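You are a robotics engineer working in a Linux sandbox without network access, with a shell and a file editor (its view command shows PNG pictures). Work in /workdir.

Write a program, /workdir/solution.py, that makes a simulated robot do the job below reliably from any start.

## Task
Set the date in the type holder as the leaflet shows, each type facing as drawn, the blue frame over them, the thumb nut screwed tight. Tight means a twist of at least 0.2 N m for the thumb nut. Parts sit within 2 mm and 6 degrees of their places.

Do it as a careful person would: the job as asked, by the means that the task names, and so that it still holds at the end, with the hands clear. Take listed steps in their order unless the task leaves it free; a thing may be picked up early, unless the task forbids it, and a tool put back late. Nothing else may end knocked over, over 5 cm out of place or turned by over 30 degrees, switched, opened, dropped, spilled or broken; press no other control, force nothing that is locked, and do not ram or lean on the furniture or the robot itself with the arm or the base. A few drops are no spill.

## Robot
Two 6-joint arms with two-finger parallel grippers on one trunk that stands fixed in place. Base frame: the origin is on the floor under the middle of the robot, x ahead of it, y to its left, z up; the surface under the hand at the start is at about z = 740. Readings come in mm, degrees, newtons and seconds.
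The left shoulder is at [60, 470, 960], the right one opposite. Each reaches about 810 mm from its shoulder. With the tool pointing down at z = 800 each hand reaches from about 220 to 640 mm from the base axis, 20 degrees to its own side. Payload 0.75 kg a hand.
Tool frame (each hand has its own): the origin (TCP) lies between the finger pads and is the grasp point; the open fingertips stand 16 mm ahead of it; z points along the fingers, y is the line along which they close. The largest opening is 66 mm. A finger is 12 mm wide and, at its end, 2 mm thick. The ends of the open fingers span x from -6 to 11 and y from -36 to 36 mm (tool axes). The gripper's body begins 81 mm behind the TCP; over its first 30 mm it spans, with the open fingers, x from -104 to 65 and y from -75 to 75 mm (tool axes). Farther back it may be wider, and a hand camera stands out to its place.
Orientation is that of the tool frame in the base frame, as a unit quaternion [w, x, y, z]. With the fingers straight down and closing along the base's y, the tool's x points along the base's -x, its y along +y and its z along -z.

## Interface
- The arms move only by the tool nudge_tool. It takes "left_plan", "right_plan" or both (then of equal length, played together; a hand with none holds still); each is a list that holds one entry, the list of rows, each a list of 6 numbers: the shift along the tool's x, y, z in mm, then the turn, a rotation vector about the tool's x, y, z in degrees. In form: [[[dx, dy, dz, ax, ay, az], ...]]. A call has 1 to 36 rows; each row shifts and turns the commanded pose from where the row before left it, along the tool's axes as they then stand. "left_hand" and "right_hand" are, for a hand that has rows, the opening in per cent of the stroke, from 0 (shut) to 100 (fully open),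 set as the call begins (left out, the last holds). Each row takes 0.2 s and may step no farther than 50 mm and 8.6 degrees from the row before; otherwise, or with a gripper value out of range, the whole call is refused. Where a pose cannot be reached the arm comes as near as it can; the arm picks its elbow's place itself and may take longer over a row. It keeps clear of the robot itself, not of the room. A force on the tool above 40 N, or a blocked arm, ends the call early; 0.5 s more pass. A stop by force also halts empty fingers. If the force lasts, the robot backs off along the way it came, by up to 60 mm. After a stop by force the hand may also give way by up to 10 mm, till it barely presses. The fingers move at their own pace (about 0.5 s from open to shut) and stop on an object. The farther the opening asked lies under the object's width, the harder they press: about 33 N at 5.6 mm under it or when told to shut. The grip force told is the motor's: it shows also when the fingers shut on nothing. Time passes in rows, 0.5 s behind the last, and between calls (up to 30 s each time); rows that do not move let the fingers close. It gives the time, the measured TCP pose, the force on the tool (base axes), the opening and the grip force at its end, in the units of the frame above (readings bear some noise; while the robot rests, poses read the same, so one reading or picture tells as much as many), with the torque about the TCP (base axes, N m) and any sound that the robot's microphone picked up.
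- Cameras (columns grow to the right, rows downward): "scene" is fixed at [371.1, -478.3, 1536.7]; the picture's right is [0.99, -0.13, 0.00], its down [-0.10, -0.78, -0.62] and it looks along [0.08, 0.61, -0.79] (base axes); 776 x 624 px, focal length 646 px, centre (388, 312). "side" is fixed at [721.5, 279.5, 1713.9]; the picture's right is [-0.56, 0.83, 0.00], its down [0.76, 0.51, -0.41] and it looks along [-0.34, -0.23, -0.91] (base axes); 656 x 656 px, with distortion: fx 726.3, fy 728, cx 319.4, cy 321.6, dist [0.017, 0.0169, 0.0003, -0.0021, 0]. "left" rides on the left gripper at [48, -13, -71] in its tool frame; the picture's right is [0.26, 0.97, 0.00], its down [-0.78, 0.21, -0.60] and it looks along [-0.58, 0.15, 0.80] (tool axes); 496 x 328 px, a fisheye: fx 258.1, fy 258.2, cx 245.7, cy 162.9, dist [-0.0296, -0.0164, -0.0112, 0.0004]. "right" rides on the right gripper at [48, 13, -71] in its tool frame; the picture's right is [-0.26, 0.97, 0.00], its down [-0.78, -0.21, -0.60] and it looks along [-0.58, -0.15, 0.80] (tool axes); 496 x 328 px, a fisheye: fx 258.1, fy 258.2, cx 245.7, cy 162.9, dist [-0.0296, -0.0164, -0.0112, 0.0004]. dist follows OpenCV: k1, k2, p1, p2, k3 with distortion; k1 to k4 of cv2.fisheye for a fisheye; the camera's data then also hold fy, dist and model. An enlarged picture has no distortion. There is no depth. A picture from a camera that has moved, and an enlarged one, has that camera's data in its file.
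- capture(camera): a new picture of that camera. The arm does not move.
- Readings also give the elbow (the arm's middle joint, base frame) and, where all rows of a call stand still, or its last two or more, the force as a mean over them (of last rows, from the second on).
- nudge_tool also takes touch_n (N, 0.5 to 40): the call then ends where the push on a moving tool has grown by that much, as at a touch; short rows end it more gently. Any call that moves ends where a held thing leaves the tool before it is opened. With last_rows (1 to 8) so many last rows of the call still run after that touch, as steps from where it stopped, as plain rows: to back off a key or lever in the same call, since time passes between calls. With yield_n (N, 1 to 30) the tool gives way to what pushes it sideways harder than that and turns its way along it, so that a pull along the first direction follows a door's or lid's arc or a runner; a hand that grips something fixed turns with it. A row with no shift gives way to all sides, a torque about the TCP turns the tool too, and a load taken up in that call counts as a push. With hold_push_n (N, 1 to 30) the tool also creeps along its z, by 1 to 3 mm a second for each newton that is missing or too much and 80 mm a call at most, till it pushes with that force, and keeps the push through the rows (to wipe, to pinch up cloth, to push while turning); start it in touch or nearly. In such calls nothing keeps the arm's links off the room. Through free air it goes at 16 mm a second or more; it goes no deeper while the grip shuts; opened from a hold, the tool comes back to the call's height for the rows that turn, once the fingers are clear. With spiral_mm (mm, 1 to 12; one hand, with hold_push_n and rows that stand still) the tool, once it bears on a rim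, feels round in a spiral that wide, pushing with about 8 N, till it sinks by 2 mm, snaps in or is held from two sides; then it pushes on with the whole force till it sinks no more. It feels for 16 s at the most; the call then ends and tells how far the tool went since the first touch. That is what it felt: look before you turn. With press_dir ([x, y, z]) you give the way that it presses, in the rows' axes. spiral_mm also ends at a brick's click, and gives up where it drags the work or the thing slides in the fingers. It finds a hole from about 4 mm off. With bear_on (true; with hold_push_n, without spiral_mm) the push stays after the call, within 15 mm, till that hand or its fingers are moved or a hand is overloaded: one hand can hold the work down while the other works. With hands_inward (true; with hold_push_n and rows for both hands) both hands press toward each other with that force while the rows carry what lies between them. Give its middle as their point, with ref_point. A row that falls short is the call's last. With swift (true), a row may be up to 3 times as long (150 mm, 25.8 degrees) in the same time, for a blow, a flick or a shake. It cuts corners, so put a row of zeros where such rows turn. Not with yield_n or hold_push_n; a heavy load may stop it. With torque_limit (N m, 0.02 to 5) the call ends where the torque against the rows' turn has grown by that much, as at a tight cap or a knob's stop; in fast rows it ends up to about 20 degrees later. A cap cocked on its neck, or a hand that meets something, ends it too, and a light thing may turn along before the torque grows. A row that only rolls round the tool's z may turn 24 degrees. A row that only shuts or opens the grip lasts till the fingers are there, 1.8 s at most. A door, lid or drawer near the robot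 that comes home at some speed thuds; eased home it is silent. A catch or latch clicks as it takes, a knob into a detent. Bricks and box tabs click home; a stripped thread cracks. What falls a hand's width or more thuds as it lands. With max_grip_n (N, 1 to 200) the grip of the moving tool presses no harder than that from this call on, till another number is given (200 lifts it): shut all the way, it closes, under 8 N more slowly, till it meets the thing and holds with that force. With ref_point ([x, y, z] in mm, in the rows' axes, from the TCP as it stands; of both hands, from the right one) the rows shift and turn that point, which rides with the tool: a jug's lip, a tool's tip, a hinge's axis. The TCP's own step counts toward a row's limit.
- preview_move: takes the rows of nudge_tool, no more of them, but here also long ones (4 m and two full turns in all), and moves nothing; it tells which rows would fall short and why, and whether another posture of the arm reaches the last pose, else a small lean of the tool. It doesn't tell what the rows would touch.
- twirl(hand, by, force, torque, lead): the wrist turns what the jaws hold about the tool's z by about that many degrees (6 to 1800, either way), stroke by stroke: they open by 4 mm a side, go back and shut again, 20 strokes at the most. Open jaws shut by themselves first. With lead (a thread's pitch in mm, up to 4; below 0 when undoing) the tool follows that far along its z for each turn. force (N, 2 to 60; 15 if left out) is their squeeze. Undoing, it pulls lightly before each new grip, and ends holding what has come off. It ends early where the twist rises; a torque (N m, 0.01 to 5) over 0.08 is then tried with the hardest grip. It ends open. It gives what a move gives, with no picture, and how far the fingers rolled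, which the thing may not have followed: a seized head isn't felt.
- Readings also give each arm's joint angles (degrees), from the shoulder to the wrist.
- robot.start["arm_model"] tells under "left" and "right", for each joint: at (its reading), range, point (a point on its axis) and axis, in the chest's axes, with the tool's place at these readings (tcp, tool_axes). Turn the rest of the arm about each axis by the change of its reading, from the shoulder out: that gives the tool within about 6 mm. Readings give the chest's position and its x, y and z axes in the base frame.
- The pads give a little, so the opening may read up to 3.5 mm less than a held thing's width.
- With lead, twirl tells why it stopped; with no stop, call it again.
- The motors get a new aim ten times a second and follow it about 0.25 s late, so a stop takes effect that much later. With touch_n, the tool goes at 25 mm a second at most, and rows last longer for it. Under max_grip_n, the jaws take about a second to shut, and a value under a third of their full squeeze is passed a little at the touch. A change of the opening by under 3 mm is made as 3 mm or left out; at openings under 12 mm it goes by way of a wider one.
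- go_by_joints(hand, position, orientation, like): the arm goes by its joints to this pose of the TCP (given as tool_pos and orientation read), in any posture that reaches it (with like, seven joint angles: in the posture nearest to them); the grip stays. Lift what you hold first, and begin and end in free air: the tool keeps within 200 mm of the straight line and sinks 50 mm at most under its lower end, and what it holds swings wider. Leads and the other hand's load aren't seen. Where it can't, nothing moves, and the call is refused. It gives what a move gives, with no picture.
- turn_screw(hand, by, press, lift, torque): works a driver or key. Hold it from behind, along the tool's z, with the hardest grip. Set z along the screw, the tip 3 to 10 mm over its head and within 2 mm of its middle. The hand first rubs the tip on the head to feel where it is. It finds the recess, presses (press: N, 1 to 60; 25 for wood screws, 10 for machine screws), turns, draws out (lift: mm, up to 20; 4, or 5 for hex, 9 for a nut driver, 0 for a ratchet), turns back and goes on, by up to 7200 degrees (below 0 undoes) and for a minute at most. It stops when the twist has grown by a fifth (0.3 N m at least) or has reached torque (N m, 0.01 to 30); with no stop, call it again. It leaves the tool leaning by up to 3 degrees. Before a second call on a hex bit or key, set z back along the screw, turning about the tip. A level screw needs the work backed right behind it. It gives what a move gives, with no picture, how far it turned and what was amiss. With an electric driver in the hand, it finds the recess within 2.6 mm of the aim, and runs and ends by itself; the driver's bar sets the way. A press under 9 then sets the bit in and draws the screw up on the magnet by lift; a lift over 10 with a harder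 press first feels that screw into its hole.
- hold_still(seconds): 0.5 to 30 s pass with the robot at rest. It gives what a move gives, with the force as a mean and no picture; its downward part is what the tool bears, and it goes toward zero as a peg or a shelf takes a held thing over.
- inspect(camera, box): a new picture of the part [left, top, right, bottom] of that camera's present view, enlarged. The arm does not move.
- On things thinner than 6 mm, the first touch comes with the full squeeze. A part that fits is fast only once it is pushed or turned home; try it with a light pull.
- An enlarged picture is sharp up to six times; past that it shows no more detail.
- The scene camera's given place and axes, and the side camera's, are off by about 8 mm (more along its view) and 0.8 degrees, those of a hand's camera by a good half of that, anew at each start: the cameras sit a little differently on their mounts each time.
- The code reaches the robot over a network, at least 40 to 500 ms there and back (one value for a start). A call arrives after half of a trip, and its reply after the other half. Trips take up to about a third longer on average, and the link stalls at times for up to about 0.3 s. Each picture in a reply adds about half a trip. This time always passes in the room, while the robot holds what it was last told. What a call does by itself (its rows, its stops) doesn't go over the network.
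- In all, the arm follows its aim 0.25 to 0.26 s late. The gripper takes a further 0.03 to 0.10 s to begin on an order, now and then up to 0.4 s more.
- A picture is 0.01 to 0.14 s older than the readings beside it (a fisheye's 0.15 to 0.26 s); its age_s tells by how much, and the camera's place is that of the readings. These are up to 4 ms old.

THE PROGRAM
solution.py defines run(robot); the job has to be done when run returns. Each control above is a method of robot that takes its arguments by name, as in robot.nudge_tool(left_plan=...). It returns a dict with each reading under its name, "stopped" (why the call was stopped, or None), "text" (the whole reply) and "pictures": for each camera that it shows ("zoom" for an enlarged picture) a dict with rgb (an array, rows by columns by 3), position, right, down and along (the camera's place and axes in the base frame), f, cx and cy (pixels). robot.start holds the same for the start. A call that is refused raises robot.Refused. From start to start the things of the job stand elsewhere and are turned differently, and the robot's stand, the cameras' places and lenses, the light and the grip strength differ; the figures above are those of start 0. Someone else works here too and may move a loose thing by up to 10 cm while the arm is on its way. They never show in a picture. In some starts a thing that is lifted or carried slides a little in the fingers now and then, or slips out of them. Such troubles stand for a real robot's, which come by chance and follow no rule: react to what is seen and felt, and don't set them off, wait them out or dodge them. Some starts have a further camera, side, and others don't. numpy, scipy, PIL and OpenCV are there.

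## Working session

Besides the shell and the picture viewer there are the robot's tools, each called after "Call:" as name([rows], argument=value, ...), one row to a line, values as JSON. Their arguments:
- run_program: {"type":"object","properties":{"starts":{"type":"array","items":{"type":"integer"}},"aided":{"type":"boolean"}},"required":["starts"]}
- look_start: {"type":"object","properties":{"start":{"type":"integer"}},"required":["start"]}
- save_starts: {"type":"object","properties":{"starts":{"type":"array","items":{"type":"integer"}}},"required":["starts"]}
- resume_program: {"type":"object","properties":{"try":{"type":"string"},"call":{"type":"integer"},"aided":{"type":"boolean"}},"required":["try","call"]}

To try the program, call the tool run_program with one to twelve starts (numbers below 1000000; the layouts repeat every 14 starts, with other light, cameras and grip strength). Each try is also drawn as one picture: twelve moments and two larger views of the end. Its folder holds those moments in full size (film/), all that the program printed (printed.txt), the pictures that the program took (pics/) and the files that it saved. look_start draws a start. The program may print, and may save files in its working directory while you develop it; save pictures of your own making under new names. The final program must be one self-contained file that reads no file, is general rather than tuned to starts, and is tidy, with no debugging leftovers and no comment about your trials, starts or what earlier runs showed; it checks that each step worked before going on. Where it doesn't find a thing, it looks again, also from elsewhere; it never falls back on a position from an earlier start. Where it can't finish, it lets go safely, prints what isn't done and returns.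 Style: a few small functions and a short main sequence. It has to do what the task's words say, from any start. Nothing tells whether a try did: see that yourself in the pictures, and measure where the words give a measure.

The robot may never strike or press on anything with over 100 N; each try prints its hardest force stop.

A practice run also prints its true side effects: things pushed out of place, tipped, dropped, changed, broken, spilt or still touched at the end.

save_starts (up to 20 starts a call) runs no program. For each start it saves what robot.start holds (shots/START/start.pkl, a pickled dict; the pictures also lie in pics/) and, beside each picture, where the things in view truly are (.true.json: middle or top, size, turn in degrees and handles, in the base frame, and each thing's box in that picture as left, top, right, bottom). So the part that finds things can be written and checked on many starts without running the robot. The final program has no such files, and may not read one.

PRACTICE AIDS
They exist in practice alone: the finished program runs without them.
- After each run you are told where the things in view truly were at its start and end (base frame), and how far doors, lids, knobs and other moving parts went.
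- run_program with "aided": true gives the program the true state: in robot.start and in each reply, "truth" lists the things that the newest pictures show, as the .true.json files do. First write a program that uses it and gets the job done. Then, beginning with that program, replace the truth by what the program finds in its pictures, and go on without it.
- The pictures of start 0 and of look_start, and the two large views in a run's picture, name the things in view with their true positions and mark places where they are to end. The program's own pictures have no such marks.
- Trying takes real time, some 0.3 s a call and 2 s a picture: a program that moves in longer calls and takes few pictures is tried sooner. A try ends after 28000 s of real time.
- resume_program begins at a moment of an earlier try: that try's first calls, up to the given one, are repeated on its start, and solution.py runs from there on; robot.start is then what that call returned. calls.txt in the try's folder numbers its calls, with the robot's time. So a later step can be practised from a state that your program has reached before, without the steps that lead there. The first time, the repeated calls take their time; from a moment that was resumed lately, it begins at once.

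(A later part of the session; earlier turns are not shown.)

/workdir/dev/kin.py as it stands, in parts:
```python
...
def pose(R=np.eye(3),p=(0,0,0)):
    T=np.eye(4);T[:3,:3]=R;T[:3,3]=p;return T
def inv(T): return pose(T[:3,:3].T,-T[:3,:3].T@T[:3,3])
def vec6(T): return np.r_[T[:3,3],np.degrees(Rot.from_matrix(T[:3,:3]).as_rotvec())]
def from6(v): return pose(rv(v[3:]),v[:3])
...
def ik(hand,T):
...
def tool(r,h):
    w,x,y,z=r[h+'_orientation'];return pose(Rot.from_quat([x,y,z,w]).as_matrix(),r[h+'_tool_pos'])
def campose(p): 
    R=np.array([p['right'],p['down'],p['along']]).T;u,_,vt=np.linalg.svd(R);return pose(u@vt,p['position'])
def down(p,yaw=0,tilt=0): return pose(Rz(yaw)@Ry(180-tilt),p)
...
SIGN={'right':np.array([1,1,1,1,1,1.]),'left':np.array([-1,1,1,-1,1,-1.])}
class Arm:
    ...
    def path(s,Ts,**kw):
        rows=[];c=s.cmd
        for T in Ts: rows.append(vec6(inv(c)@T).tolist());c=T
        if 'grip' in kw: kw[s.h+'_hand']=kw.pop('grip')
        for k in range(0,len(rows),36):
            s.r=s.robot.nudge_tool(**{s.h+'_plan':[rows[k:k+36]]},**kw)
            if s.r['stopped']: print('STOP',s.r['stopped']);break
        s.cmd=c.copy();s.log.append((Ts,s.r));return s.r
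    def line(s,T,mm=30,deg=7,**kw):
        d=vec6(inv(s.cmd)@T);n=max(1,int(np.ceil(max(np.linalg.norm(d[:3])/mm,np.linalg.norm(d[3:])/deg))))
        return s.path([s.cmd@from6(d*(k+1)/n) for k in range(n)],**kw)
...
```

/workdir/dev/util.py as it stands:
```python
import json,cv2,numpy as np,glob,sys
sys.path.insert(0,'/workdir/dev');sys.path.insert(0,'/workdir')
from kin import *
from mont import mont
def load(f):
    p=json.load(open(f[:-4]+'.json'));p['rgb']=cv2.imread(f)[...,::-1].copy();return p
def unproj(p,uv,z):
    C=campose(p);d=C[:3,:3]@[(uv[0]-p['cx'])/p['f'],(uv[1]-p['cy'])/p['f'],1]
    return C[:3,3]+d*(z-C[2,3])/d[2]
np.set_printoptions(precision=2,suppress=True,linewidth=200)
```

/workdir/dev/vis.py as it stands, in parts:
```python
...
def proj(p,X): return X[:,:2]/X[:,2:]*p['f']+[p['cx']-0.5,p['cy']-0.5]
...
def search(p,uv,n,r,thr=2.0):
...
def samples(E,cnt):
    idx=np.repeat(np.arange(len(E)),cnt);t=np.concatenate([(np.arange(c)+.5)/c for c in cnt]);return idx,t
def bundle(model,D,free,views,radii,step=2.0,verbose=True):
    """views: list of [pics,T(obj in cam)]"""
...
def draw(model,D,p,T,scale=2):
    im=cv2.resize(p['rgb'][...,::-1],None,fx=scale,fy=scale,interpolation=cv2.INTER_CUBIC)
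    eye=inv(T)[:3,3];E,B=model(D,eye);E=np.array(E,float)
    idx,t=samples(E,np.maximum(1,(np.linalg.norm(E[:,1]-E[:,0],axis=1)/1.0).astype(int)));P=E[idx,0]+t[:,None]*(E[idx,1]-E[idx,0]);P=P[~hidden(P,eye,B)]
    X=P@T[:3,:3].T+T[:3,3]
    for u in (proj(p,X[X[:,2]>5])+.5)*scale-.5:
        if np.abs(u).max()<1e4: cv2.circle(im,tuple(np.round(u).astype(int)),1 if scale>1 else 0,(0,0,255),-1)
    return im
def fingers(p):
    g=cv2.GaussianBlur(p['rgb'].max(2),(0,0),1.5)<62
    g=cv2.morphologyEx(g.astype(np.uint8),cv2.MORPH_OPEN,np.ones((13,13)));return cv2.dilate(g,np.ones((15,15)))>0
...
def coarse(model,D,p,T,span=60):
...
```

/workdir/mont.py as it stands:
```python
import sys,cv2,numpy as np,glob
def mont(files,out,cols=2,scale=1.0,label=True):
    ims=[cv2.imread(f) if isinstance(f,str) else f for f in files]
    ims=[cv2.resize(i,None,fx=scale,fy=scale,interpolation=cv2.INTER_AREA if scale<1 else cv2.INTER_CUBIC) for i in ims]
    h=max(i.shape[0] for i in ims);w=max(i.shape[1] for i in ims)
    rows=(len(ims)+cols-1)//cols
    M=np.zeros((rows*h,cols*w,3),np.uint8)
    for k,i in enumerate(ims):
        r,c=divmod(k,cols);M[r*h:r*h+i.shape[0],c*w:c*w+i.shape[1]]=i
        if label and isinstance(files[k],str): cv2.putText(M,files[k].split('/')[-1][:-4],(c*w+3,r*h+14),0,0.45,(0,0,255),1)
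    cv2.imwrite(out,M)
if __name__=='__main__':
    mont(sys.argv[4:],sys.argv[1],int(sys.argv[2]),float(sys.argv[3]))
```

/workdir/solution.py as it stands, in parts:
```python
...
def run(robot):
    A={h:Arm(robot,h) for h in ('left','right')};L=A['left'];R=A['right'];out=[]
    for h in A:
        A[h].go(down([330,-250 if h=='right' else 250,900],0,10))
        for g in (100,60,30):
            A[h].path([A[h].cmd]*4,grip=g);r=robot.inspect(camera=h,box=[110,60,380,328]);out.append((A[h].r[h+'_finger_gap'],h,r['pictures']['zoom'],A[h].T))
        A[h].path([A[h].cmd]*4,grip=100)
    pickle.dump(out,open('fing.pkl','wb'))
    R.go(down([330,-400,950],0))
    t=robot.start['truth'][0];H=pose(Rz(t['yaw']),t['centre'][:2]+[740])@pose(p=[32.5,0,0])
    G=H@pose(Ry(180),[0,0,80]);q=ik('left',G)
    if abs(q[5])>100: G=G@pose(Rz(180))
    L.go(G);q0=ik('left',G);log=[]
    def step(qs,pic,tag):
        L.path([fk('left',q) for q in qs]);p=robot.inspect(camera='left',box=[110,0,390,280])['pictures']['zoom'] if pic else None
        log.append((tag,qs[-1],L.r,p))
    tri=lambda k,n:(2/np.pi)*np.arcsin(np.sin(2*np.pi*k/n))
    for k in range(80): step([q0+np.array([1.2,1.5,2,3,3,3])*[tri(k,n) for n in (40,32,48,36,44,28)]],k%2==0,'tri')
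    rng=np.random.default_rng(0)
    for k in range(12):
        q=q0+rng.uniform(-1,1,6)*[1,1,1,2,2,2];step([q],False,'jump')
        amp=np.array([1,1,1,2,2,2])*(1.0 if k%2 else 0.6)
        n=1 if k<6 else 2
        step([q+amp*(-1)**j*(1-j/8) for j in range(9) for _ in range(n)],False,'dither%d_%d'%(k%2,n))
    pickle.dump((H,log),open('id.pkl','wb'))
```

Call:
run_program(starts=[0,22,6], aided=true)

```text
start 0: the program crashed; ended at 95 s after 142 calls; force stops 0; side effects: none; picture: runs/007_start0/film.png
truly, at the start (base frame, mm): type holder middle [415.0, 55.0, 761.0], turned 174.0 degrees; figure one type middle [605.0, -212.0, 755.0], turned -118.0 degrees; letter kay type middle [422.0, -40.0, 755.0], turned 62.0 degrees; figure two type middle [591.0, -92.0, 755.0], turned 170.0 degrees; figure seven type middle [472.0, 137.0, 755.0], turned 54.0 degrees; figure two type middle [335.0, -227.0, 755.0], turned -83.0 degrees; blue clamp frame middle [455.0, 361.0, 758.0], turned -74.0 degrees; thumb nut middle [604.0, 59.0, 746.0], turned -75.0 degrees; figure five type middle [476.0, -76.0, 763.0], turned -90.0 degrees; frame rest middle [455.0, 361.0, 748.0], turned -74.0 degrees; type board middle [505.0, -145.0, 744.0], turned -90.0 degrees; figure three type middle [534.0, -145.0, 763.0], turned -90.0 degrees
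truly, at the end (base frame, mm): type holder middle [415.0, 55.0, 761.0], turned 174.0 degrees; figure one type middle [605.0, -212.0, 755.0], turned -118.0 degrees; letter kay type middle [422.0, -40.0, 755.0], turned 62.0 degrees; figure two type middle [591.0, -92.0, 755.0], turned 170.0 degrees; figure seven type middle [472.0, 137.0, 755.0], turned 54.0 degrees; figure two type middle [335.0, -227.0, 755.0], turned -83.0 degrees; blue clamp frame middle [455.0, 361.0, 758.0], turned -74.0 degrees; thumb nut middle [604.0, 59.0, 746.0], turned -75.0 degrees; figure five type middle [476.0, -76.0, 763.0], turned -90.0 degrees; type board middle [505.0, -145.0, 744.0], turned -90.0 degrees; figure three type middle [534.0, -145.0, 763.0], turned -90.0 degrees; frame rest middle [455.0, 361.0, 748.0], turned -74.0 degrees; date type leaflet middle [784.0, 116.0, 873.0], turned -76.0 degrees
Traceback (most recent call last):
  File "solution.py", line 26, in run
    step([q+amp*(-1)**j*(1-j/8) for j in range(9) for _ in range(n)],False,'dither%d_%d'%(k%2,n))
    ~~~~^^^^^^^^^^^^^^^^^^^^^^^^^^^^^^^^^^^^^^^^^^^^^^^^^^^^^^^^^^^^^^^^^^^^^^^^^^^^^^^^^^^^^^^^^
  File "solution.py", line 17, in step
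    L.path([fk('left',q) for q in qs]);p=robot.inspect(camera='left',box=[110,0,390,280])['pictures']['zoom'] if pic else None
    ~~~~~~^^^^^^^^^^^^^^^^^^^^^^^^^^^^
  File "/workdir/dev/kin.py", line 50, in path
    s.r=s.robot.nudge_tool(**{s.h+'_plan':[rows[k:k+36]]},**kw)
        ~~~~~~~~~~~~~~~~~~^^^^^^^^^^^^^^^^^^^^^^^^^^^^^^^^^^^^^
Refused: row 2 steps farther than a row can; nothing moved

start 22: the program crashed; ended at 87 s after 142 calls; force stops 0; side effects: none; picture: runs/007_start22/film.png
truly, at the start (base frame, mm): type holder middle [396.0, 105.0, 761.0], turned 49.0 degrees; figure one type middle [381.0, -76.0, 755.0], turned -99.0 degrees; letter kay type middle [594.0, -41.0, 755.0], turned 102.0 degrees; figure two type middle [306.0, -313.0, 755.0], turned 60.0 degrees; figure seven type middle [626.0, -163.0, 755.0], turned 73.0 degrees; figure two type middle [332.0, -100.0, 755.0], turned 51.0 degrees; blue clamp frame middle [504.0, 365.0, 758.0], turned -79.0 degrees; thumb nut middle [598.0, 171.0, 746.0], turned -5.0 degrees; frame rest middle [504.0, 365.0, 748.0], turned -79.0 degrees; figure five type middle [476.0, -176.0, 763.0], turned -90.0 degrees; type board middle [505.0, -245.0, 744.0], turned -90.0 degrees; figure three type middle [534.0, -245.0, 763.0], turned -90.0 degrees; blue dosing cup middle [515.0, 520.0, 758.0], turned -90.0 degrees; blue dosing cup middle [440.0, 565.0, 758.0], turned -90.0 degrees; steel hopper middle [625.0, 500.0, 786.0], turned -90.0 degrees
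truly, at the end (base frame, mm): type holder middle [396.0, 105.0, 761.0], turned 49.0 degrees; figure one type middle [381.0, -76.0, 755.0], turned -99.0 degrees; letter kay type middle [594.0, -41.0, 755.0], turned 102.0 degrees; figure two type middle [306.0, -313.0, 755.0], turned 60.0 degrees; figure seven type middle [626.0, -163.0, 755.0], turned 73.0 degrees; figure two type middle [332.0, -100.0, 755.0], turned 51.0 degrees; blue clamp frame middle [504.0, 365.0, 758.0], turned -79.0 degrees; thumb nut middle [598.0, 171.0, 746.0], turned -5.0 degrees; frame rest middle [504.0, 365.0, 748.0], turned -79.0 degrees; type board middle [505.0, -245.0, 744.0], turned -90.0 degrees; figure three type middle [534.0, -245.0, 763.0], turned -90.0 degrees; figure five type middle [476.0, -176.0, 763.0], turned -90.0 degrees; date type leaflet middle [782.0, 60.0, 873.0], turned -98.0 degrees; blue dosing cup middle [515.0, 520.0, 758.0], turned -90.0 degrees; steel hopper middle [625.0, 500.0, 786.0], turned -90.0 degrees; blue dosing cup middle [440.0, 565.0, 758.0], turned -90.0 degrees
Traceback (most recent call last):
  File "solution.py", line 26, in run
    step([q+amp*(-1)**j*(1-j/8) for j in range(9) for _ in range(n)],False,'dither%d_%d'%(k%2,n))
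    ~~~~^^^^^^^^^^^^^^^^^^^^^^^^^^^^^^^^^^^^^^^^^^^^^^^^^^^^^^^^^^^^^^^^^^^^^^^^^^^^^^^^^^^^^^^^^
  File "solution.py", line 17, in step
    L.path([fk('left',q) for q in qs]);p=robot.inspect(camera='left',box=[110,0,390,280])['pictures']['zoom'] if pic else None
    ~~~~~~^^^^^^^^^^^^^^^^^^^^^^^^^^^^
  File "/workdir/dev/kin.py", line 50, in path
    s.r=s.robot.nudge_tool(**{s.h+'_plan':[rows[k:k+36]]},**kw)
        ~~~~~~~~~~~~~~~~~~^^^^^^^^^^^^^^^^^^^^^^^^^^^^^^^^^^^^^
Refused: row 2 steps farther than a row can; nothing moved

start 6: the program crashed; ended at 108 s after 142 calls; force stops 0; side effects: none; picture: runs/007_start6/film.png
truly, at the start (base frame, mm): type holder middle [418.0, 153.0, 761.0], turned -178.0 degrees; figure one type middle [438.0, 33.0, 755.0], turned -66.0 degrees; letter kay type middle [297.0, -36.0, 755.0], turned -87.0 degrees; figure two type middle [616.0, -165.0, 755.0], turned -132.0 degrees; figure seven type middle [336.0, -131.0, 755.0], turned -86.0 degrees; figure two type middle [553.0, 19.0, 755.0], turned 106.0 degrees; blue clamp frame middle [440.0, 383.0, 758.0], turned -96.0 degrees; thumb nut middle [512.0, 88.0, 746.0], turned 104.0 degrees; figure five type middle [476.0, -126.0, 763.0], turned -90.0 degrees; type board middle [505.0, -195.0, 744.0], turned -90.0 degrees; figure three type middle [534.0, -195.0, 763.0], turned -90.0 degrees; frame rest middle [440.0, 383.0, 748.0], turned -96.0 degrees
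truly, at the end (base frame, mm): type holder middle [418.0, 153.0, 761.0], turned -178.0 degrees; figure one type middle [438.0, 33.0, 755.0], turned -66.0 degrees; letter kay type middle [297.0, -36.0, 755.0], turned -87.0 degrees; figure two type middle [616.0, -165.0, 755.0], turned -132.0 degrees; figure seven type middle [336.0, -131.0, 755.0], turned -86.0 degrees; figure two type middle [553.0, 19.0, 755.0], turned 106.0 degrees; blue clamp frame middle [440.0, 383.0, 758.0], turned -96.0 degrees; thumb nut middle [512.0, 88.0, 746.0], turned 104.0 degrees; frame rest middle [440.0, 383.0, 748.0], turned -96.0 degrees; figure five type middle [476.0, -126.0, 763.0], turned -90.0 degrees; type board middle [505.0, -195.0, 744.0], turned -90.0 degrees; figure three type middle [534.0, -195.0, 763.0], turned -90.0 degrees; date type leaflet middle [777.0, 108.0, 873.0], turned -86.0 degrees; blue dosing cup middle [515.0, 570.0, 758.0], turned -90.0 degrees
Traceback (most recent call last):
  File "solution.py", line 26, in run
    step([q+amp*(-1)**j*(1-j/8) for j in range(9) for _ in range(n)],False,'dither%d_%d'%(k%2,n))
    ~~~~^^^^^^^^^^^^^^^^^^^^^^^^^^^^^^^^^^^^^^^^^^^^^^^^^^^^^^^^^^^^^^^^^^^^^^^^^^^^^^^^^^^^^^^^^
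  File "solution.py", line 17, in step
    L.path([fk('left',q) for q in qs]);p=robot.inspect(camera='left',box=[110,0,390,280])['pictures']['zoom'] if pic else None
    ~~~~~~^^^^^^^^^^^^^^^^^^^^^^^^^^^^
  File "/workdir/dev/kin.py", line 50, in path
    s.r=s.robot.nudge_tool(**{s.h+'_plan':[rows[k:k+36]]},**kw)
        ~~~~~~~~~~~~~~~~~~^^^^^^^^^^^^^^^^^^^^^^^^^^^^^^^^^^^^^
Refused: row 2 steps farther than a row can; nothing moved
```

```bash
cd /workdir; python3 - <<'E'
s=open('solution.py').read()
s=s.replace("amp=np.array([1,1,1,2,2,2])*(1.0 if k%2 else 0.6)","amp=np.array([.8,-1,1.2,1.5,1.5,-1.5])*(1.0 if k%2 else 0.6)").replace("log.append((tag,qs[-1],L.r,p))","log.append((tag,qs[-1],L.r,p));pickle.dump((H,log),open('id.pkl','wb')) if len(log)>78 else 0")
open('solution.py','w').write(s)
E
cd dev; cat > fit_finger.py <<'E'
from util import *
from vis import *
import pickle
def fing(D,g):
    d=type('o',(),D);E=[]
    for s in (1,-1):
        y=s*g/2
        a=(d.xa,y,16);b=(d.xb,y,16);c=(d.xb,y+s*d.t,16)
        E.append([(a,(d.xc,y,-24)),(a,b),(b,(d.xd,y,-24)),(c,(d.xe,y+s*d.d,-14)),((d.ha,y,d.hz),(d.hb,y,-24)),((d.ha,y,d.hz),(d.hc,y,-24))])
    return np.array(E,float).reshape(-1,2,3)
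if __name__=='__main__':
    o=pickle.load(open('../runs/007_start22/fing.pkl','rb'))
    D=dict(xa=-1,xb=7,t=2,xc=-14,xd=20,xe=16,d=12,ha=3,hz=0,hb=-6,hc=12)
    ims=[]
    for g,h,p,T in o:
        E=fing(D,g);q=dict(p);q['rgb']=(255*(p['rgb']/255.)**.5).astype(np.uint8)
        ims.append(draw(lambda D,e:(E,[(0,0,0,0,0,0)]),D,q,inv(campose(p))@T,1.3))
    mont(ims,'../v/a.png',3)
E
python3 fit_finger.py
```

```text
(no output)
```

Call:
run_program(starts=[0,22], aided=true)

```text
start 0: the program ran to its end; ended at 141 s after 162 calls; force stops 0; side effects: none; picture: runs/008_start0/film.png
truly, at the start (base frame, mm): type holder middle [415.0, 55.0, 761.0], turned 174.0 degrees; figure one type middle [605.0, -212.0, 755.0], turned -118.0 degrees; letter kay type middle [422.0, -40.0, 755.0], turned 62.0 degrees; figure two type middle [591.0, -92.0, 755.0], turned 170.0 degrees; figure seven type middle [472.0, 137.0, 755.0], turned 54.0 degrees; figure two type middle [335.0, -227.0, 755.0], turned -83.0 degrees; blue clamp frame middle [455.0, 361.0, 758.0], turned -74.0 degrees; thumb nut middle [604.0, 59.0, 746.0], turned -75.0 degrees; figure five type middle [476.0, -76.0, 763.0], turned -90.0 degrees; frame rest middle [455.0, 361.0, 748.0], turned -74.0 degrees; type board middle [505.0, -145.0, 744.0], turned -90.0 degrees; figure three type middle [534.0, -145.0, 763.0], turned -90.0 degrees
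truly, at the end (base frame, mm): type holder middle [415.0, 55.0, 761.0], turned 174.0 degrees; figure one type middle [605.0, -212.0, 755.0], turned -118.0 degrees; letter kay type middle [422.0, -40.0, 755.0], turned 62.0 degrees; figure two type middle [591.0, -92.0, 755.0], turned 170.0 degrees; figure seven type middle [472.0, 137.0, 755.0], turned 54.0 degrees; figure two type middle [335.0, -227.0, 755.0], turned -83.0 degrees; blue clamp frame middle [455.0, 361.0, 758.0], turned -74.0 degrees; thumb nut middle [604.0, 59.0, 746.0], turned -75.0 degrees; figure five type middle [476.0, -76.0, 763.0], turned -90.0 degrees; type board middle [505.0, -145.0, 744.0], turned -90.0 degrees; figure three type middle [534.0, -145.0, 763.0], turned -90.0 degrees; frame rest middle [455.0, 361.0, 748.0], turned -74.0 degrees; date type leaflet middle [784.0, 116.0, 873.0], turned -76.0 degrees

start 22: the program ran to its end; ended at 132 s after 162 calls; force stops 0; side effects: none; picture: runs/008_start22/film.png
truly, at the start (base frame, mm): type holder middle [396.0, 105.0, 761.0], turned 49.0 degrees; figure one type middle [381.0, -76.0, 755.0], turned -99.0 degrees; letter kay type middle [594.0, -41.0, 755.0], turned 102.0 degrees; figure two type middle [306.0, -313.0, 755.0], turned 60.0 degrees; figure seven type middle [626.0, -163.0, 755.0], turned 73.0 degrees; figure two type middle [332.0, -100.0, 755.0], turned 51.0 degrees; blue clamp frame middle [504.0, 365.0, 758.0], turned -79.0 degrees; thumb nut middle [598.0, 171.0, 746.0], turned -5.0 degrees; frame rest middle [504.0, 365.0, 748.0], turned -79.0 degrees; figure five type middle [476.0, -176.0, 763.0], turned -90.0 degrees; type board middle [505.0, -245.0, 744.0], turned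 -90.0 degrees; figure three type middle [534.0, -245.0, 763.0], turned -90.0 degrees; blue dosing cup middle [515.0, 520.0, 758.0], turned -90.0 degrees; blue dosing cup middle [440.0, 565.0, 758.0], turned -90.0 degrees; steel hopper middle [625.0, 500.0, 786.0], turned -90.0 degrees
truly, at the end (base frame, mm): type holder middle [396.0, 105.0, 761.0], turned 49.0 degrees; figure one type middle [381.0, -76.0, 755.0], turned -99.0 degrees; letter kay type middle [594.0, -41.0, 755.0], turned 102.0 degrees; figure two type middle [306.0, -313.0, 755.0], turned 60.0 degrees; figure seven type middle [626.0, -163.0, 755.0], turned 73.0 degrees; figure two type middle [332.0, -100.0, 755.0], turned 51.0 degrees; blue clamp frame middle [504.0, 365.0, 758.0], turned -79.0 degrees; thumb nut middle [598.0, 171.0, 746.0], turned -5.0 degrees; frame rest middle [504.0, 365.0, 748.0], turned -79.0 degrees; type board middle [505.0, -245.0, 744.0], turned -90.0 degrees; figure five type middle [476.0, -176.0, 763.0], turned -90.0 degrees; figure three type middle [534.0, -245.0, 763.0], turned -90.0 degrees; date type leaflet middle [782.0, 60.0, 873.0], turned -98.0 degrees; blue dosing cup middle [515.0, 520.0, 758.0], turned -90.0 degrees; steel hopper middle [625.0, 500.0, 786.0], turned -90.0 degrees; blue dosing cup middle [440.0, 565.0, 758.0], turned -90.0 degrees
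```

View /workdir/v/a.png

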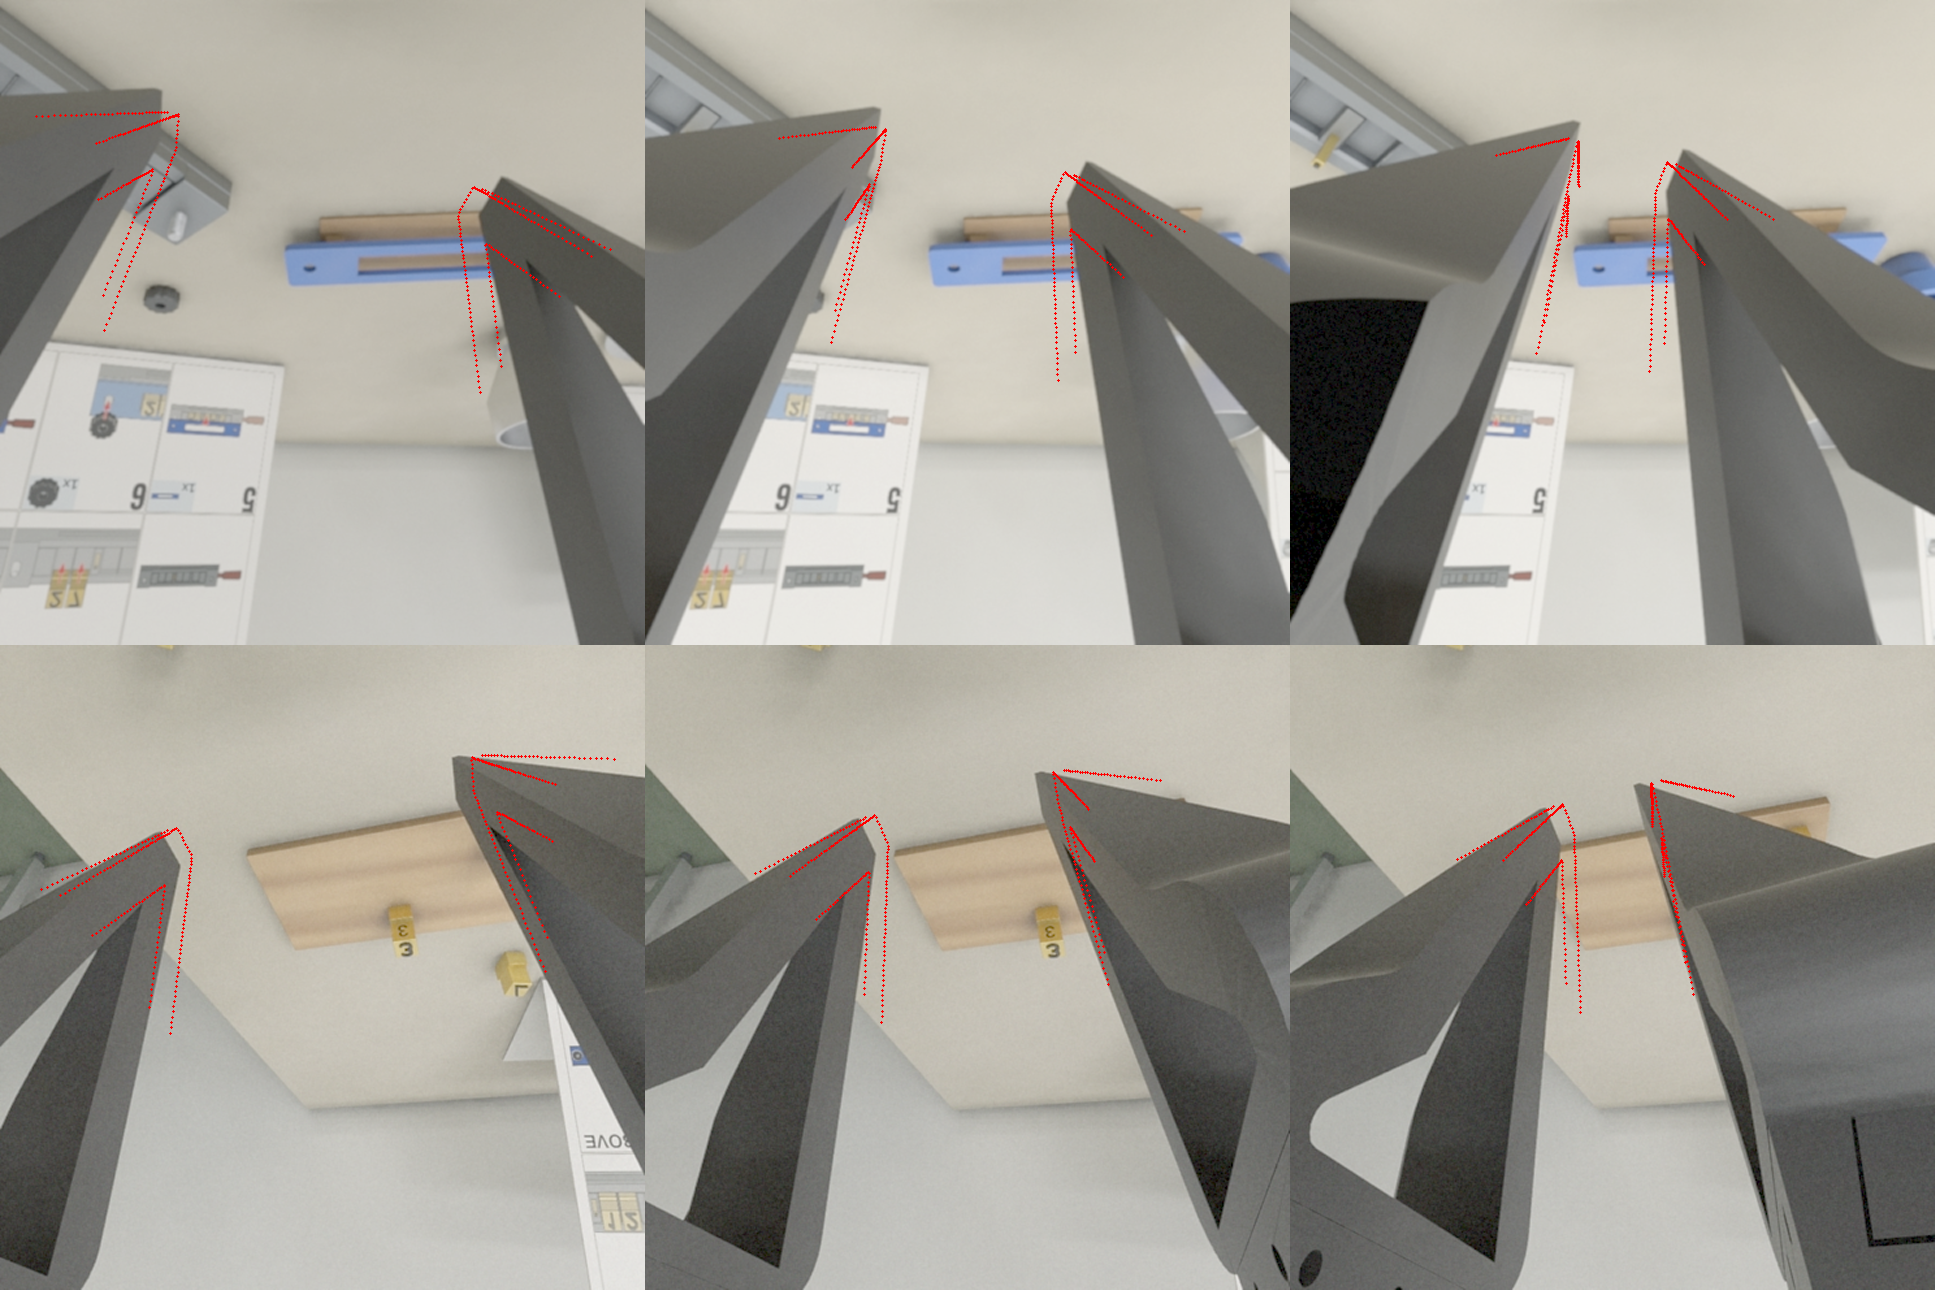

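```bash
cd /workdir/dev; cat > fit_finger.py <<'E'
from util import *
from vis import *
import pickle
def fing(D,g):
    d=type('o',(),D);E=[]
    for s in (1,-1):
        y=s*(g/2+d.y0)
        a=(d.xa,y,16);b=(d.xb,y,16);c=(d.xb,y+s*d.t,16)
        E.append([(a,(d.xc,y+s*d.yc,-24)),(a,b),(c,(d.xe,y+s*d.d,-14)),((d.ha,y,d.hz),(d.hb,y,-24)),((d.ha,y,d.hz),(d.hc,y,-24))])
    return np.array(E,float).reshape(-1,2,3)
def pinhole(p,f=600,n=496):
    u,v=np.meshgrid(np.arange(n)-n/2+.5,np.arange(n)-n/2+.5);X=np.stack([u/f,v/f],-1);r=np.linalg.norm(X,axis=2)+1e-9;th=np.arctan(r);k=p['dist']
    s=th*(1+k[0]*th**2+k[1]*th**4+k[2]*th**6+k[3]*th**8)/r
    q=dict(p);q['rgb']=cv2.remap(p['rgb'],(X[...,0]*s*p['f']+p['cx']-.5).astype('f4'),(X[...,1]*s*p['fy']+p['cy']-.5).astype('f4'),cv2.INTER_CUBIC);q.update(f=f,cx=n/2,cy=n/2);return q
def shift0(D,g,p,T):
    E=fing(D,g)[[0,1,2,5,6,7]];best=(-1,)
    t=np.linspace(.03,.97,15);P=(E[:,None,0]+t[None,:,None]*(E[:,None,1]-E[:,None,0])).reshape(-1,3)
    im=cv2.GaussianBlur(np.log(p['rgb'].max(2)+10.),(0,0),2);G=np.hypot(cv2.Sobel(im,-1,1,0),cv2.Sobel(im,-1,0,1))
    for x in np.arange(-14,14.1,1):
      for y in np.arange(-14,14.1,1):
        for z in (-12,-8,-4,0,4,8,12):
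            uv=np.clip(proj(p,P@T[:3,:3].T+T[:3,3]+[x,y,z]),0,495).astype(int);s=G[uv[:,1],uv[:,0]].sum()
            if s>best[0]: best=(s,[x,y,z])
    return pose(p=best[1])@T
def fit(D,cams,free,radii,use):
    for r in radii:
        obs=[]
        for c in cams:
            T=c['T0']@from6(c['x']);o=[]
            for g,p in c['pics']:
                E=fing(D,g);idx,t=samples(E,[25,6,20,15,15]*2);ok=np.isin(idx%5,use)
                eye=inv(T)[:3,3];ok&=(idx%5<3)|(np.abs(eye[1]-E[idx,0,1])>20)&((eye[1]-E[idx,0,1])*E[idx,0,1]<0)
                ok&=(idx%5==2)|((eye[1]-E[idx,0,1])*E[idx,0,1]<0)
                idx,t=idx[ok],t[ok];d=E[idx,1]-E[idx,0];X=(E[idx,0]+t[:,None]*d)@T[:3,:3].T+T[:3,3];uv=proj(p,X);tn=proj(p,X+.01*d@T[:3,:3].T)-uv;tn/=np.linalg.norm(tn,axis=1)[:,None];n=np.c_[-tn[:,1],tn[:,0]]
                s,f,_=search(p,uv,n,r,3);f&=(uv>4).all(1)&(uv<490).all(1);o.append((g,p,idx[f],t[f],(uv+s[:,None]*n)[f],n[f]))
            obs.append(o)
        def res(x):
            Dd=dict(D);Dd.update(zip(free,x));out=[]
            for k,(c,o) in enumerate(zip(cams,obs)):
                v=x[len(free)+6*k:][:6];T=c['T0']@from6(v);C=inv(c['T0'])
                for g,p,idx,t,m,n in o:
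                    E=fing(Dd,g);e=((proj(p,(E[idx,0]+t[:,None]*(E[idx,1]-E[idx,0]))@T[:3,:3].T+T[:3,3])-m)*n).sum(1);out.append(e/np.sqrt(1+np.abs(e)/(r*.15)))
                out.append(vec6(c['T0']@inv(T))/[4,4,4,.3,.3,.3])
            return np.concatenate(out)
        s=least_squares(res,np.r_[[D[k] for k in free],np.concatenate([c['x'] for c in cams])],max_nfev=8);D.update(zip(free,s.x))
        for k,c in enumerate(cams): c['x']=s.x[len(free)+6*k:][:6]
    return np.median(np.abs(s.fun))
if __name__=='__main__':
    D=dict(xa=-1,xb=7,t=2,xc=-14,xe=16,d=12,ha=3,hz=0,hb=-6,hc=12,y0=0,yc=0);cams=[]
    for s in (0,22,6):
        o=pickle.load(open(f'../runs/007_start{s}/fing.pkl','rb'))
        for k in (0,3):
            T0=inv(campose(o[k][2]))@o[k][3];T=shift0(D,o[k][0],o[k][2],T0)
            cams.append(dict(T0=T0,x=vec6(inv(T0)@T),pics=[(a[0],a[2]) for a in o[k:k+3]]))
    print(fit(D,cams,['xb','t','xc','xe','d'],[12,8,6,4,3],[0,1,2]))
    print(fit(D,cams,list(D),[10,6,4,3,2],[0,1,2,3,4]));print({k:round(float(v),2) for k,v in D.items()})
    for c in cams: print(c['x'],vec6(c['T0']@inv(c['T0']@from6(c['x']))))
    pickle.dump(D,open('fD.pkl','wb'))
    mont([draw(lambda D,e:(fing(D,g),[(0,0,0,0,0,0)]),D,p,c['T0']@from6(c['x']),1) for c in cams[:2] for g,p in c['pics']],'../v/a.png',3)
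    xs=[]
    for s in range(20):
        d=pickle.load(open(f'../shots/{s}/start.pkl','rb'))
        for h in ('left','right'):
            p=pinhole(d['pictures'][h]);T0=inv(campose(p))@tool(d,h);c=dict(T0=T0,x=vec6(inv(T0)@shift0(D,65.9,p,T0)),pics=[(65.9,p)])
            e=fit(D,[c],[],[8,5,3,3],[0,1,2]);xs.append(np.r_[c['x'],e])
    xs=np.array(xs);print('mean',xs.mean(0),'median',np.median(xs,0),'sd',xs.std(0),'max',np.abs(xs).max(0));print(xs[0::2].mean(0),xs[1::2].mean(0))
E
time python3 fit_finger.py
cat > t2.py <<'E'
from fit_holder import *
D=pickle.load(open('hv2.pkl','rb'))[0]
for s in (0,22):
    H,log=pickle.load(open(f'../runs/008_start{s}/id.pkl','rb'));T=None;rows=[]
    for tag,q,r,p in log:
        qr=ik('left',tool(r,'left'));qt=np.full(6,np.nan);hp=np.full(6,np.nan)
        if p is not None:
            p['mask']=fingers(p);X=inv(tool(r,'left'))@campose(p)
            T0=coarse(holder,D,p,inv(campose(p))@H) if T is None else inv(campose(p))@Hs
            v=[[[p],T0]];bundle(holder,D,[],v,[12,8,5,4,3,2,2],verbose=False);T=v[0][1];Hs=campose(p)@T;hp=vec6(inv(H)@Hs)
            qt=ik('left',H@inv(T)@inv(X))
        rows.append((tag,q,qr,qt,hp,np.array(r['left_joint angles'])[[0,1,3,4,5,6]]*SIGN['left'],np.array(r['left_contact_force'])))
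    pickle.dump(rows,open(f'id{s}.pkl','wb'))
    print('start',s,rows[0][1])
    W=np.zeros((2*300,6*300,3),np.uint8)+255
    for j in range(6):
        a=np.array([(r[1][j]-rows[0][1][j],r[2][j]-rows[0][1][j],r[3][j]-r[2][j]) for r in rows[:80]])
        cv2.polylines(W,[np.c_[150+j*300+a[:,0]*40,150-(a[:,1]-a[:,0])*100].astype(np.int32)],False,(0,0,255));cv2.line(W,(j*300,150),(j*300+290,150),(0,0,0));a=a[::2]
        cv2.polylines(W,[np.c_[150+j*300+a[:,1]*40,450-a[:,2]*40].astype(np.int32)],False,(255,0,0));cv2.line(W,(j*300,450),(j*300+290,450),(0,0,0))
    cv2.imwrite(f'../v/id{s}.png',W)
    for r in rows[80:]:
        if r[0]!='jump': print(r[0],r[2]-r[1])
mont(['../v/id0.png','../v/id22.png'],'../v/b.png',1)
E
python3 t2.py
```

```text
0.19123368749414554
0.09737158808455883
{'xa': -2.98, 'xb': 6.94, 't': 1.76, 'xc': -16.91, 'xe': 13.06, 'd': 15.04, 'ha': -3.82, 'hz': 11.44, 'hb': -10.07, 'hc': 9.28, 'y0': 0.05, 'yc': 3.86}
[-2.21 -0.95 -1.27 -0.35 -0.02  0.33] [ 1.59 -2.13 -0.12  0.11 -0.07 -0.47]
[-5.06 -3.5   3.28 -0.24 -0.27  0.26] [ 2.24 -2.38 -6.08  0.2  -0.09 -0.39]
[ 8.14 -0.62 -9.57  0.28  0.29  0.27] [-1.91  0.28 12.46 -0.35  0.32 -0.1 ]
[ 0.42 -3.82  0.28  0.22  0.05 -0.57] [ 4.02 -0.24 -0.55  0.01 -0.16  0.6 ]
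[ 0.74  2.64 -3.11  0.11 -0.12  0.13] [-3.02 -1.7   2.53  0.08  0.19 -0.02]
[-2.41 -1.58  7.09  0.14  0.04 -0.21] [ 0.91  2.03 -7.32 -0.   -0.01  0.26]
mean [-0.11 -0.7   0.64  0.03  0.04  0.01  0.29] median [ 0.31 -0.16  0.4   0.04  0.04  0.01  0.27] sd [4.   2.75 3.99 0.18 0.11 0.18 0.07] max [9.24 8.02 7.92 0.41 0.3  0.44 0.62]
[ 0.45 -0.53 -0.74 -0.01  0.01  0.02  0.27] [-0.68 -0.88  2.03  0.06  0.07 -0.    0.3 ]
start 0 [-51.91  42.8   70.68  -0.    66.52 -45.91]
dither0_1 [0.02 1.55 0.48 0.04 0.44 0.04]
dither1_1 [ 0.17  0.98  0.07 -0.23  0.17  0.24]
dither0_1 [-0.05  1.64  0.45  0.01  0.27 -0.29]
dither1_1 [ 0.07  0.79  0.76  0.16  0.25 -0.19]
dither0_1 [ 0.01  0.99  0.34  0.01  0.19 -0.04]
dither1_1 [-0.    0.94  0.71  0.03 -0.01 -0.08]
dither0_2 [-0.1   0.79  0.85  0.17  0.06 -0.21]
dither1_2 [ 0.11  1.26  0.24 -0.22  0.13  0.13]
dither0_2 [-0.06  1.25  0.4  -0.19 -0.18 -0.15]
dither1_2 [ 0.02  1.14  0.34 -0.12  0.49 -0.02]
dither0_2 [ 0.08  1.04  0.54 -0.   -0.07 -0.17]
dither1_2 [ 0.02  1.23  0.35 -0.04  0.29 -0.06]
start 22 [-43.62  37.31  81.05   0.    61.65 -92.62]
dither0_1 [ 0.05  1.51  0.68 -0.09  0.19  0.31]
dither1_1 [ 0.17  0.86  0.47 -0.21  0.02  0.07]
dither0_1 [ 0.16  1.66  0.55 -0.11 -0.18  0.44]
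dither1_1 [ 0.02  0.82  1.17  0.12 -0.59  0.02]
dither0_1 [ 0.14  0.94  0.42 -0.16 -0.03  0.22]
dither1_1 [-0.06  0.88  0.82 -0.04 -0.54  0.13]
dither0_2 [ 0.09  0.94  0.24 -0.11  0.08 -0.1 ]
dither1_2 [ 0.01  1.18  0.46 -0.36 -0.19  0.06]
dither0_2 [ 0.11  0.96  0.61 -0.05 -0.03  0.21]
dither1_2 [-0.11  1.32  0.51 -0.23 -0.02  0.19]
dither0_2 [ 0.13  1.19  0.3  -0.16  0.18  0.28]
dither1_2 [-0.09  1.14  0.91 -0.07 -0.35  0.13]
real	0m9.715s
user	0m13.326s
sys	0m0.248s
```

View /workdir/v/b.png

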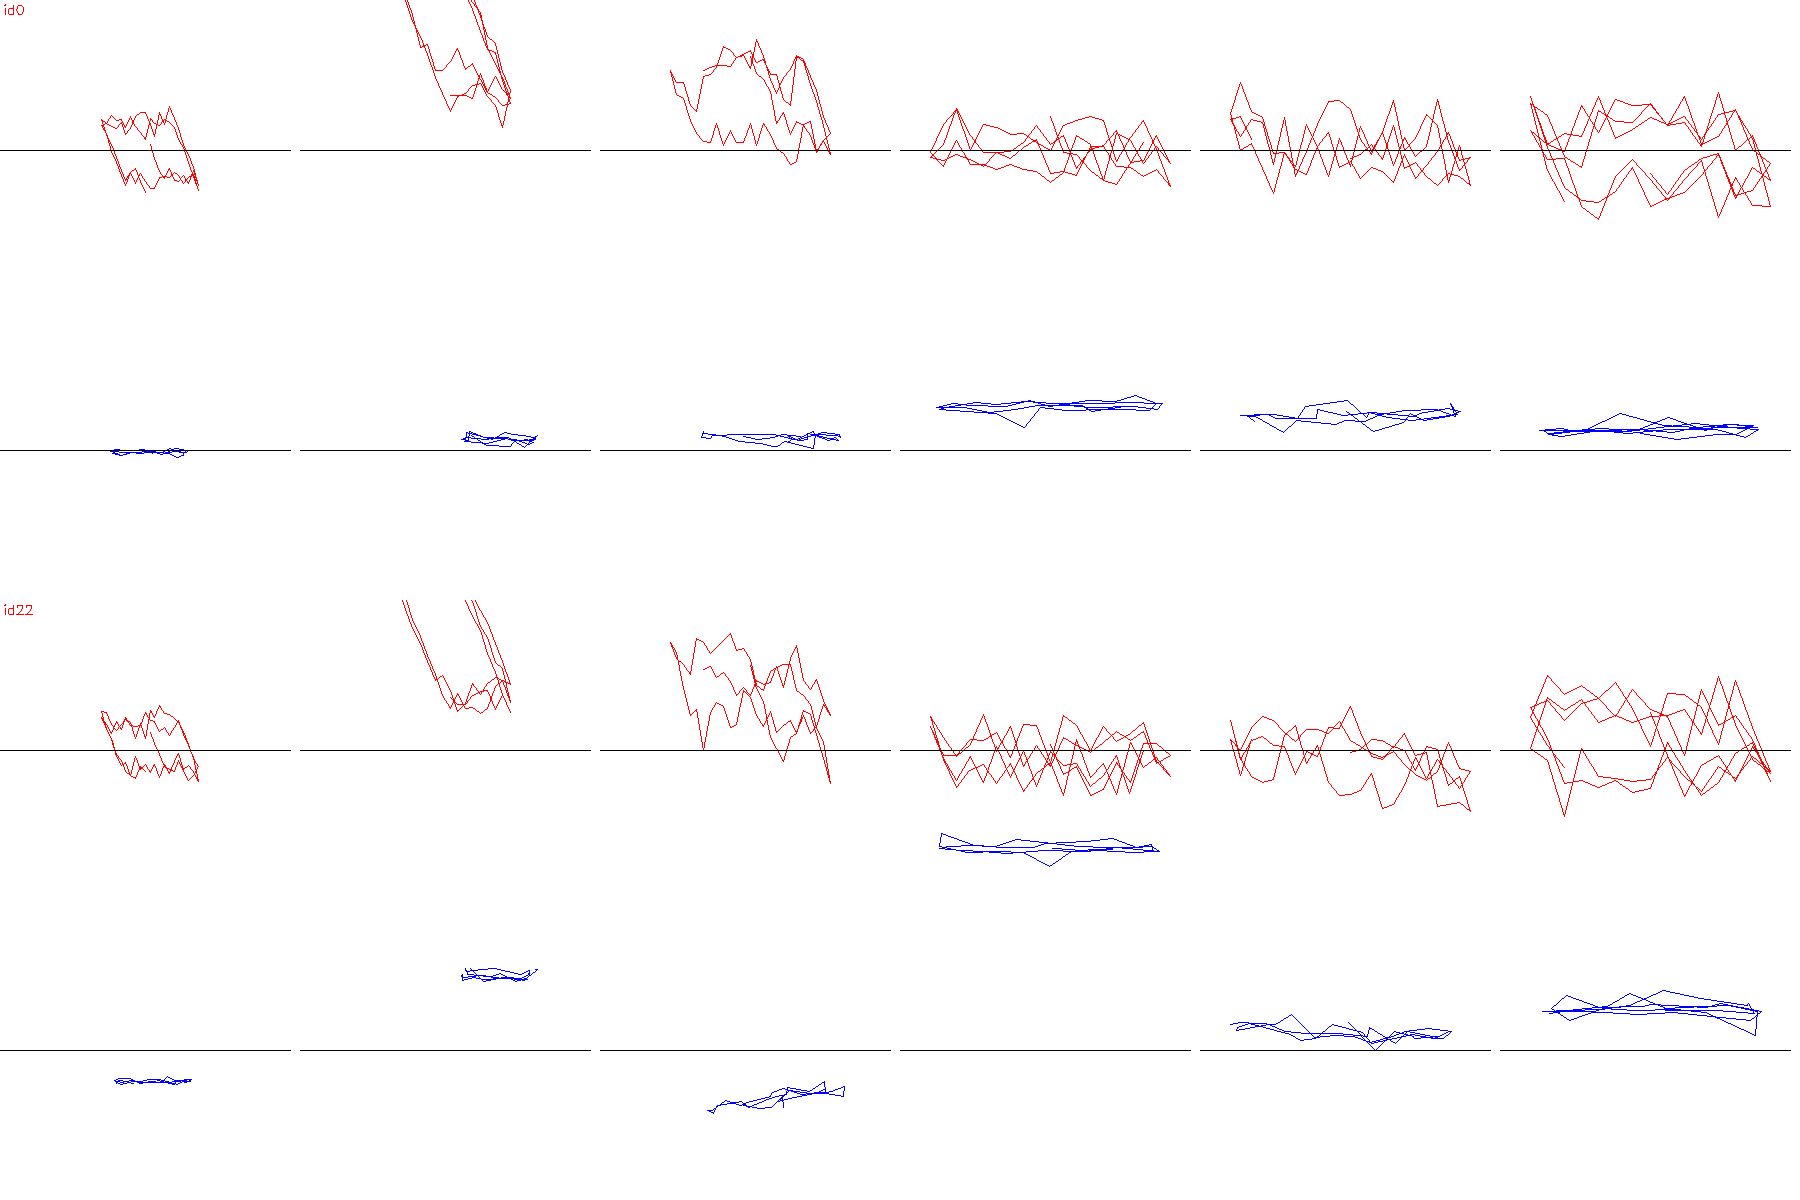

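```bash
cd /workdir
cat > solution.py <<'E'
import sys;sys.path.insert(0,'/workdir/dev')
from fit_holder import *
def run(robot):
    L=Arm(robot,'left');G=down([400,100,830],20);L.go(G);q0=ik('left',G);log=[]
    def step(qs,tag):
        L.path([fk('left',q) for q in qs]);log.append((tag,qs[-1],L.r))
    for j in (4,3,5,0,1,2):
        q=q0.copy()
        for d in [1]*10+[-1]*14+[1]*4:
            q=q.copy();q[j]+=d*(.08 if j in (0,3,4) else .2);step([q,q],j)
    pickle.dump(log,open('id.pkl','wb'))
E
python3 mont.py v/b.png 1 0.8 v/a.png
```

```text
(no output)
```

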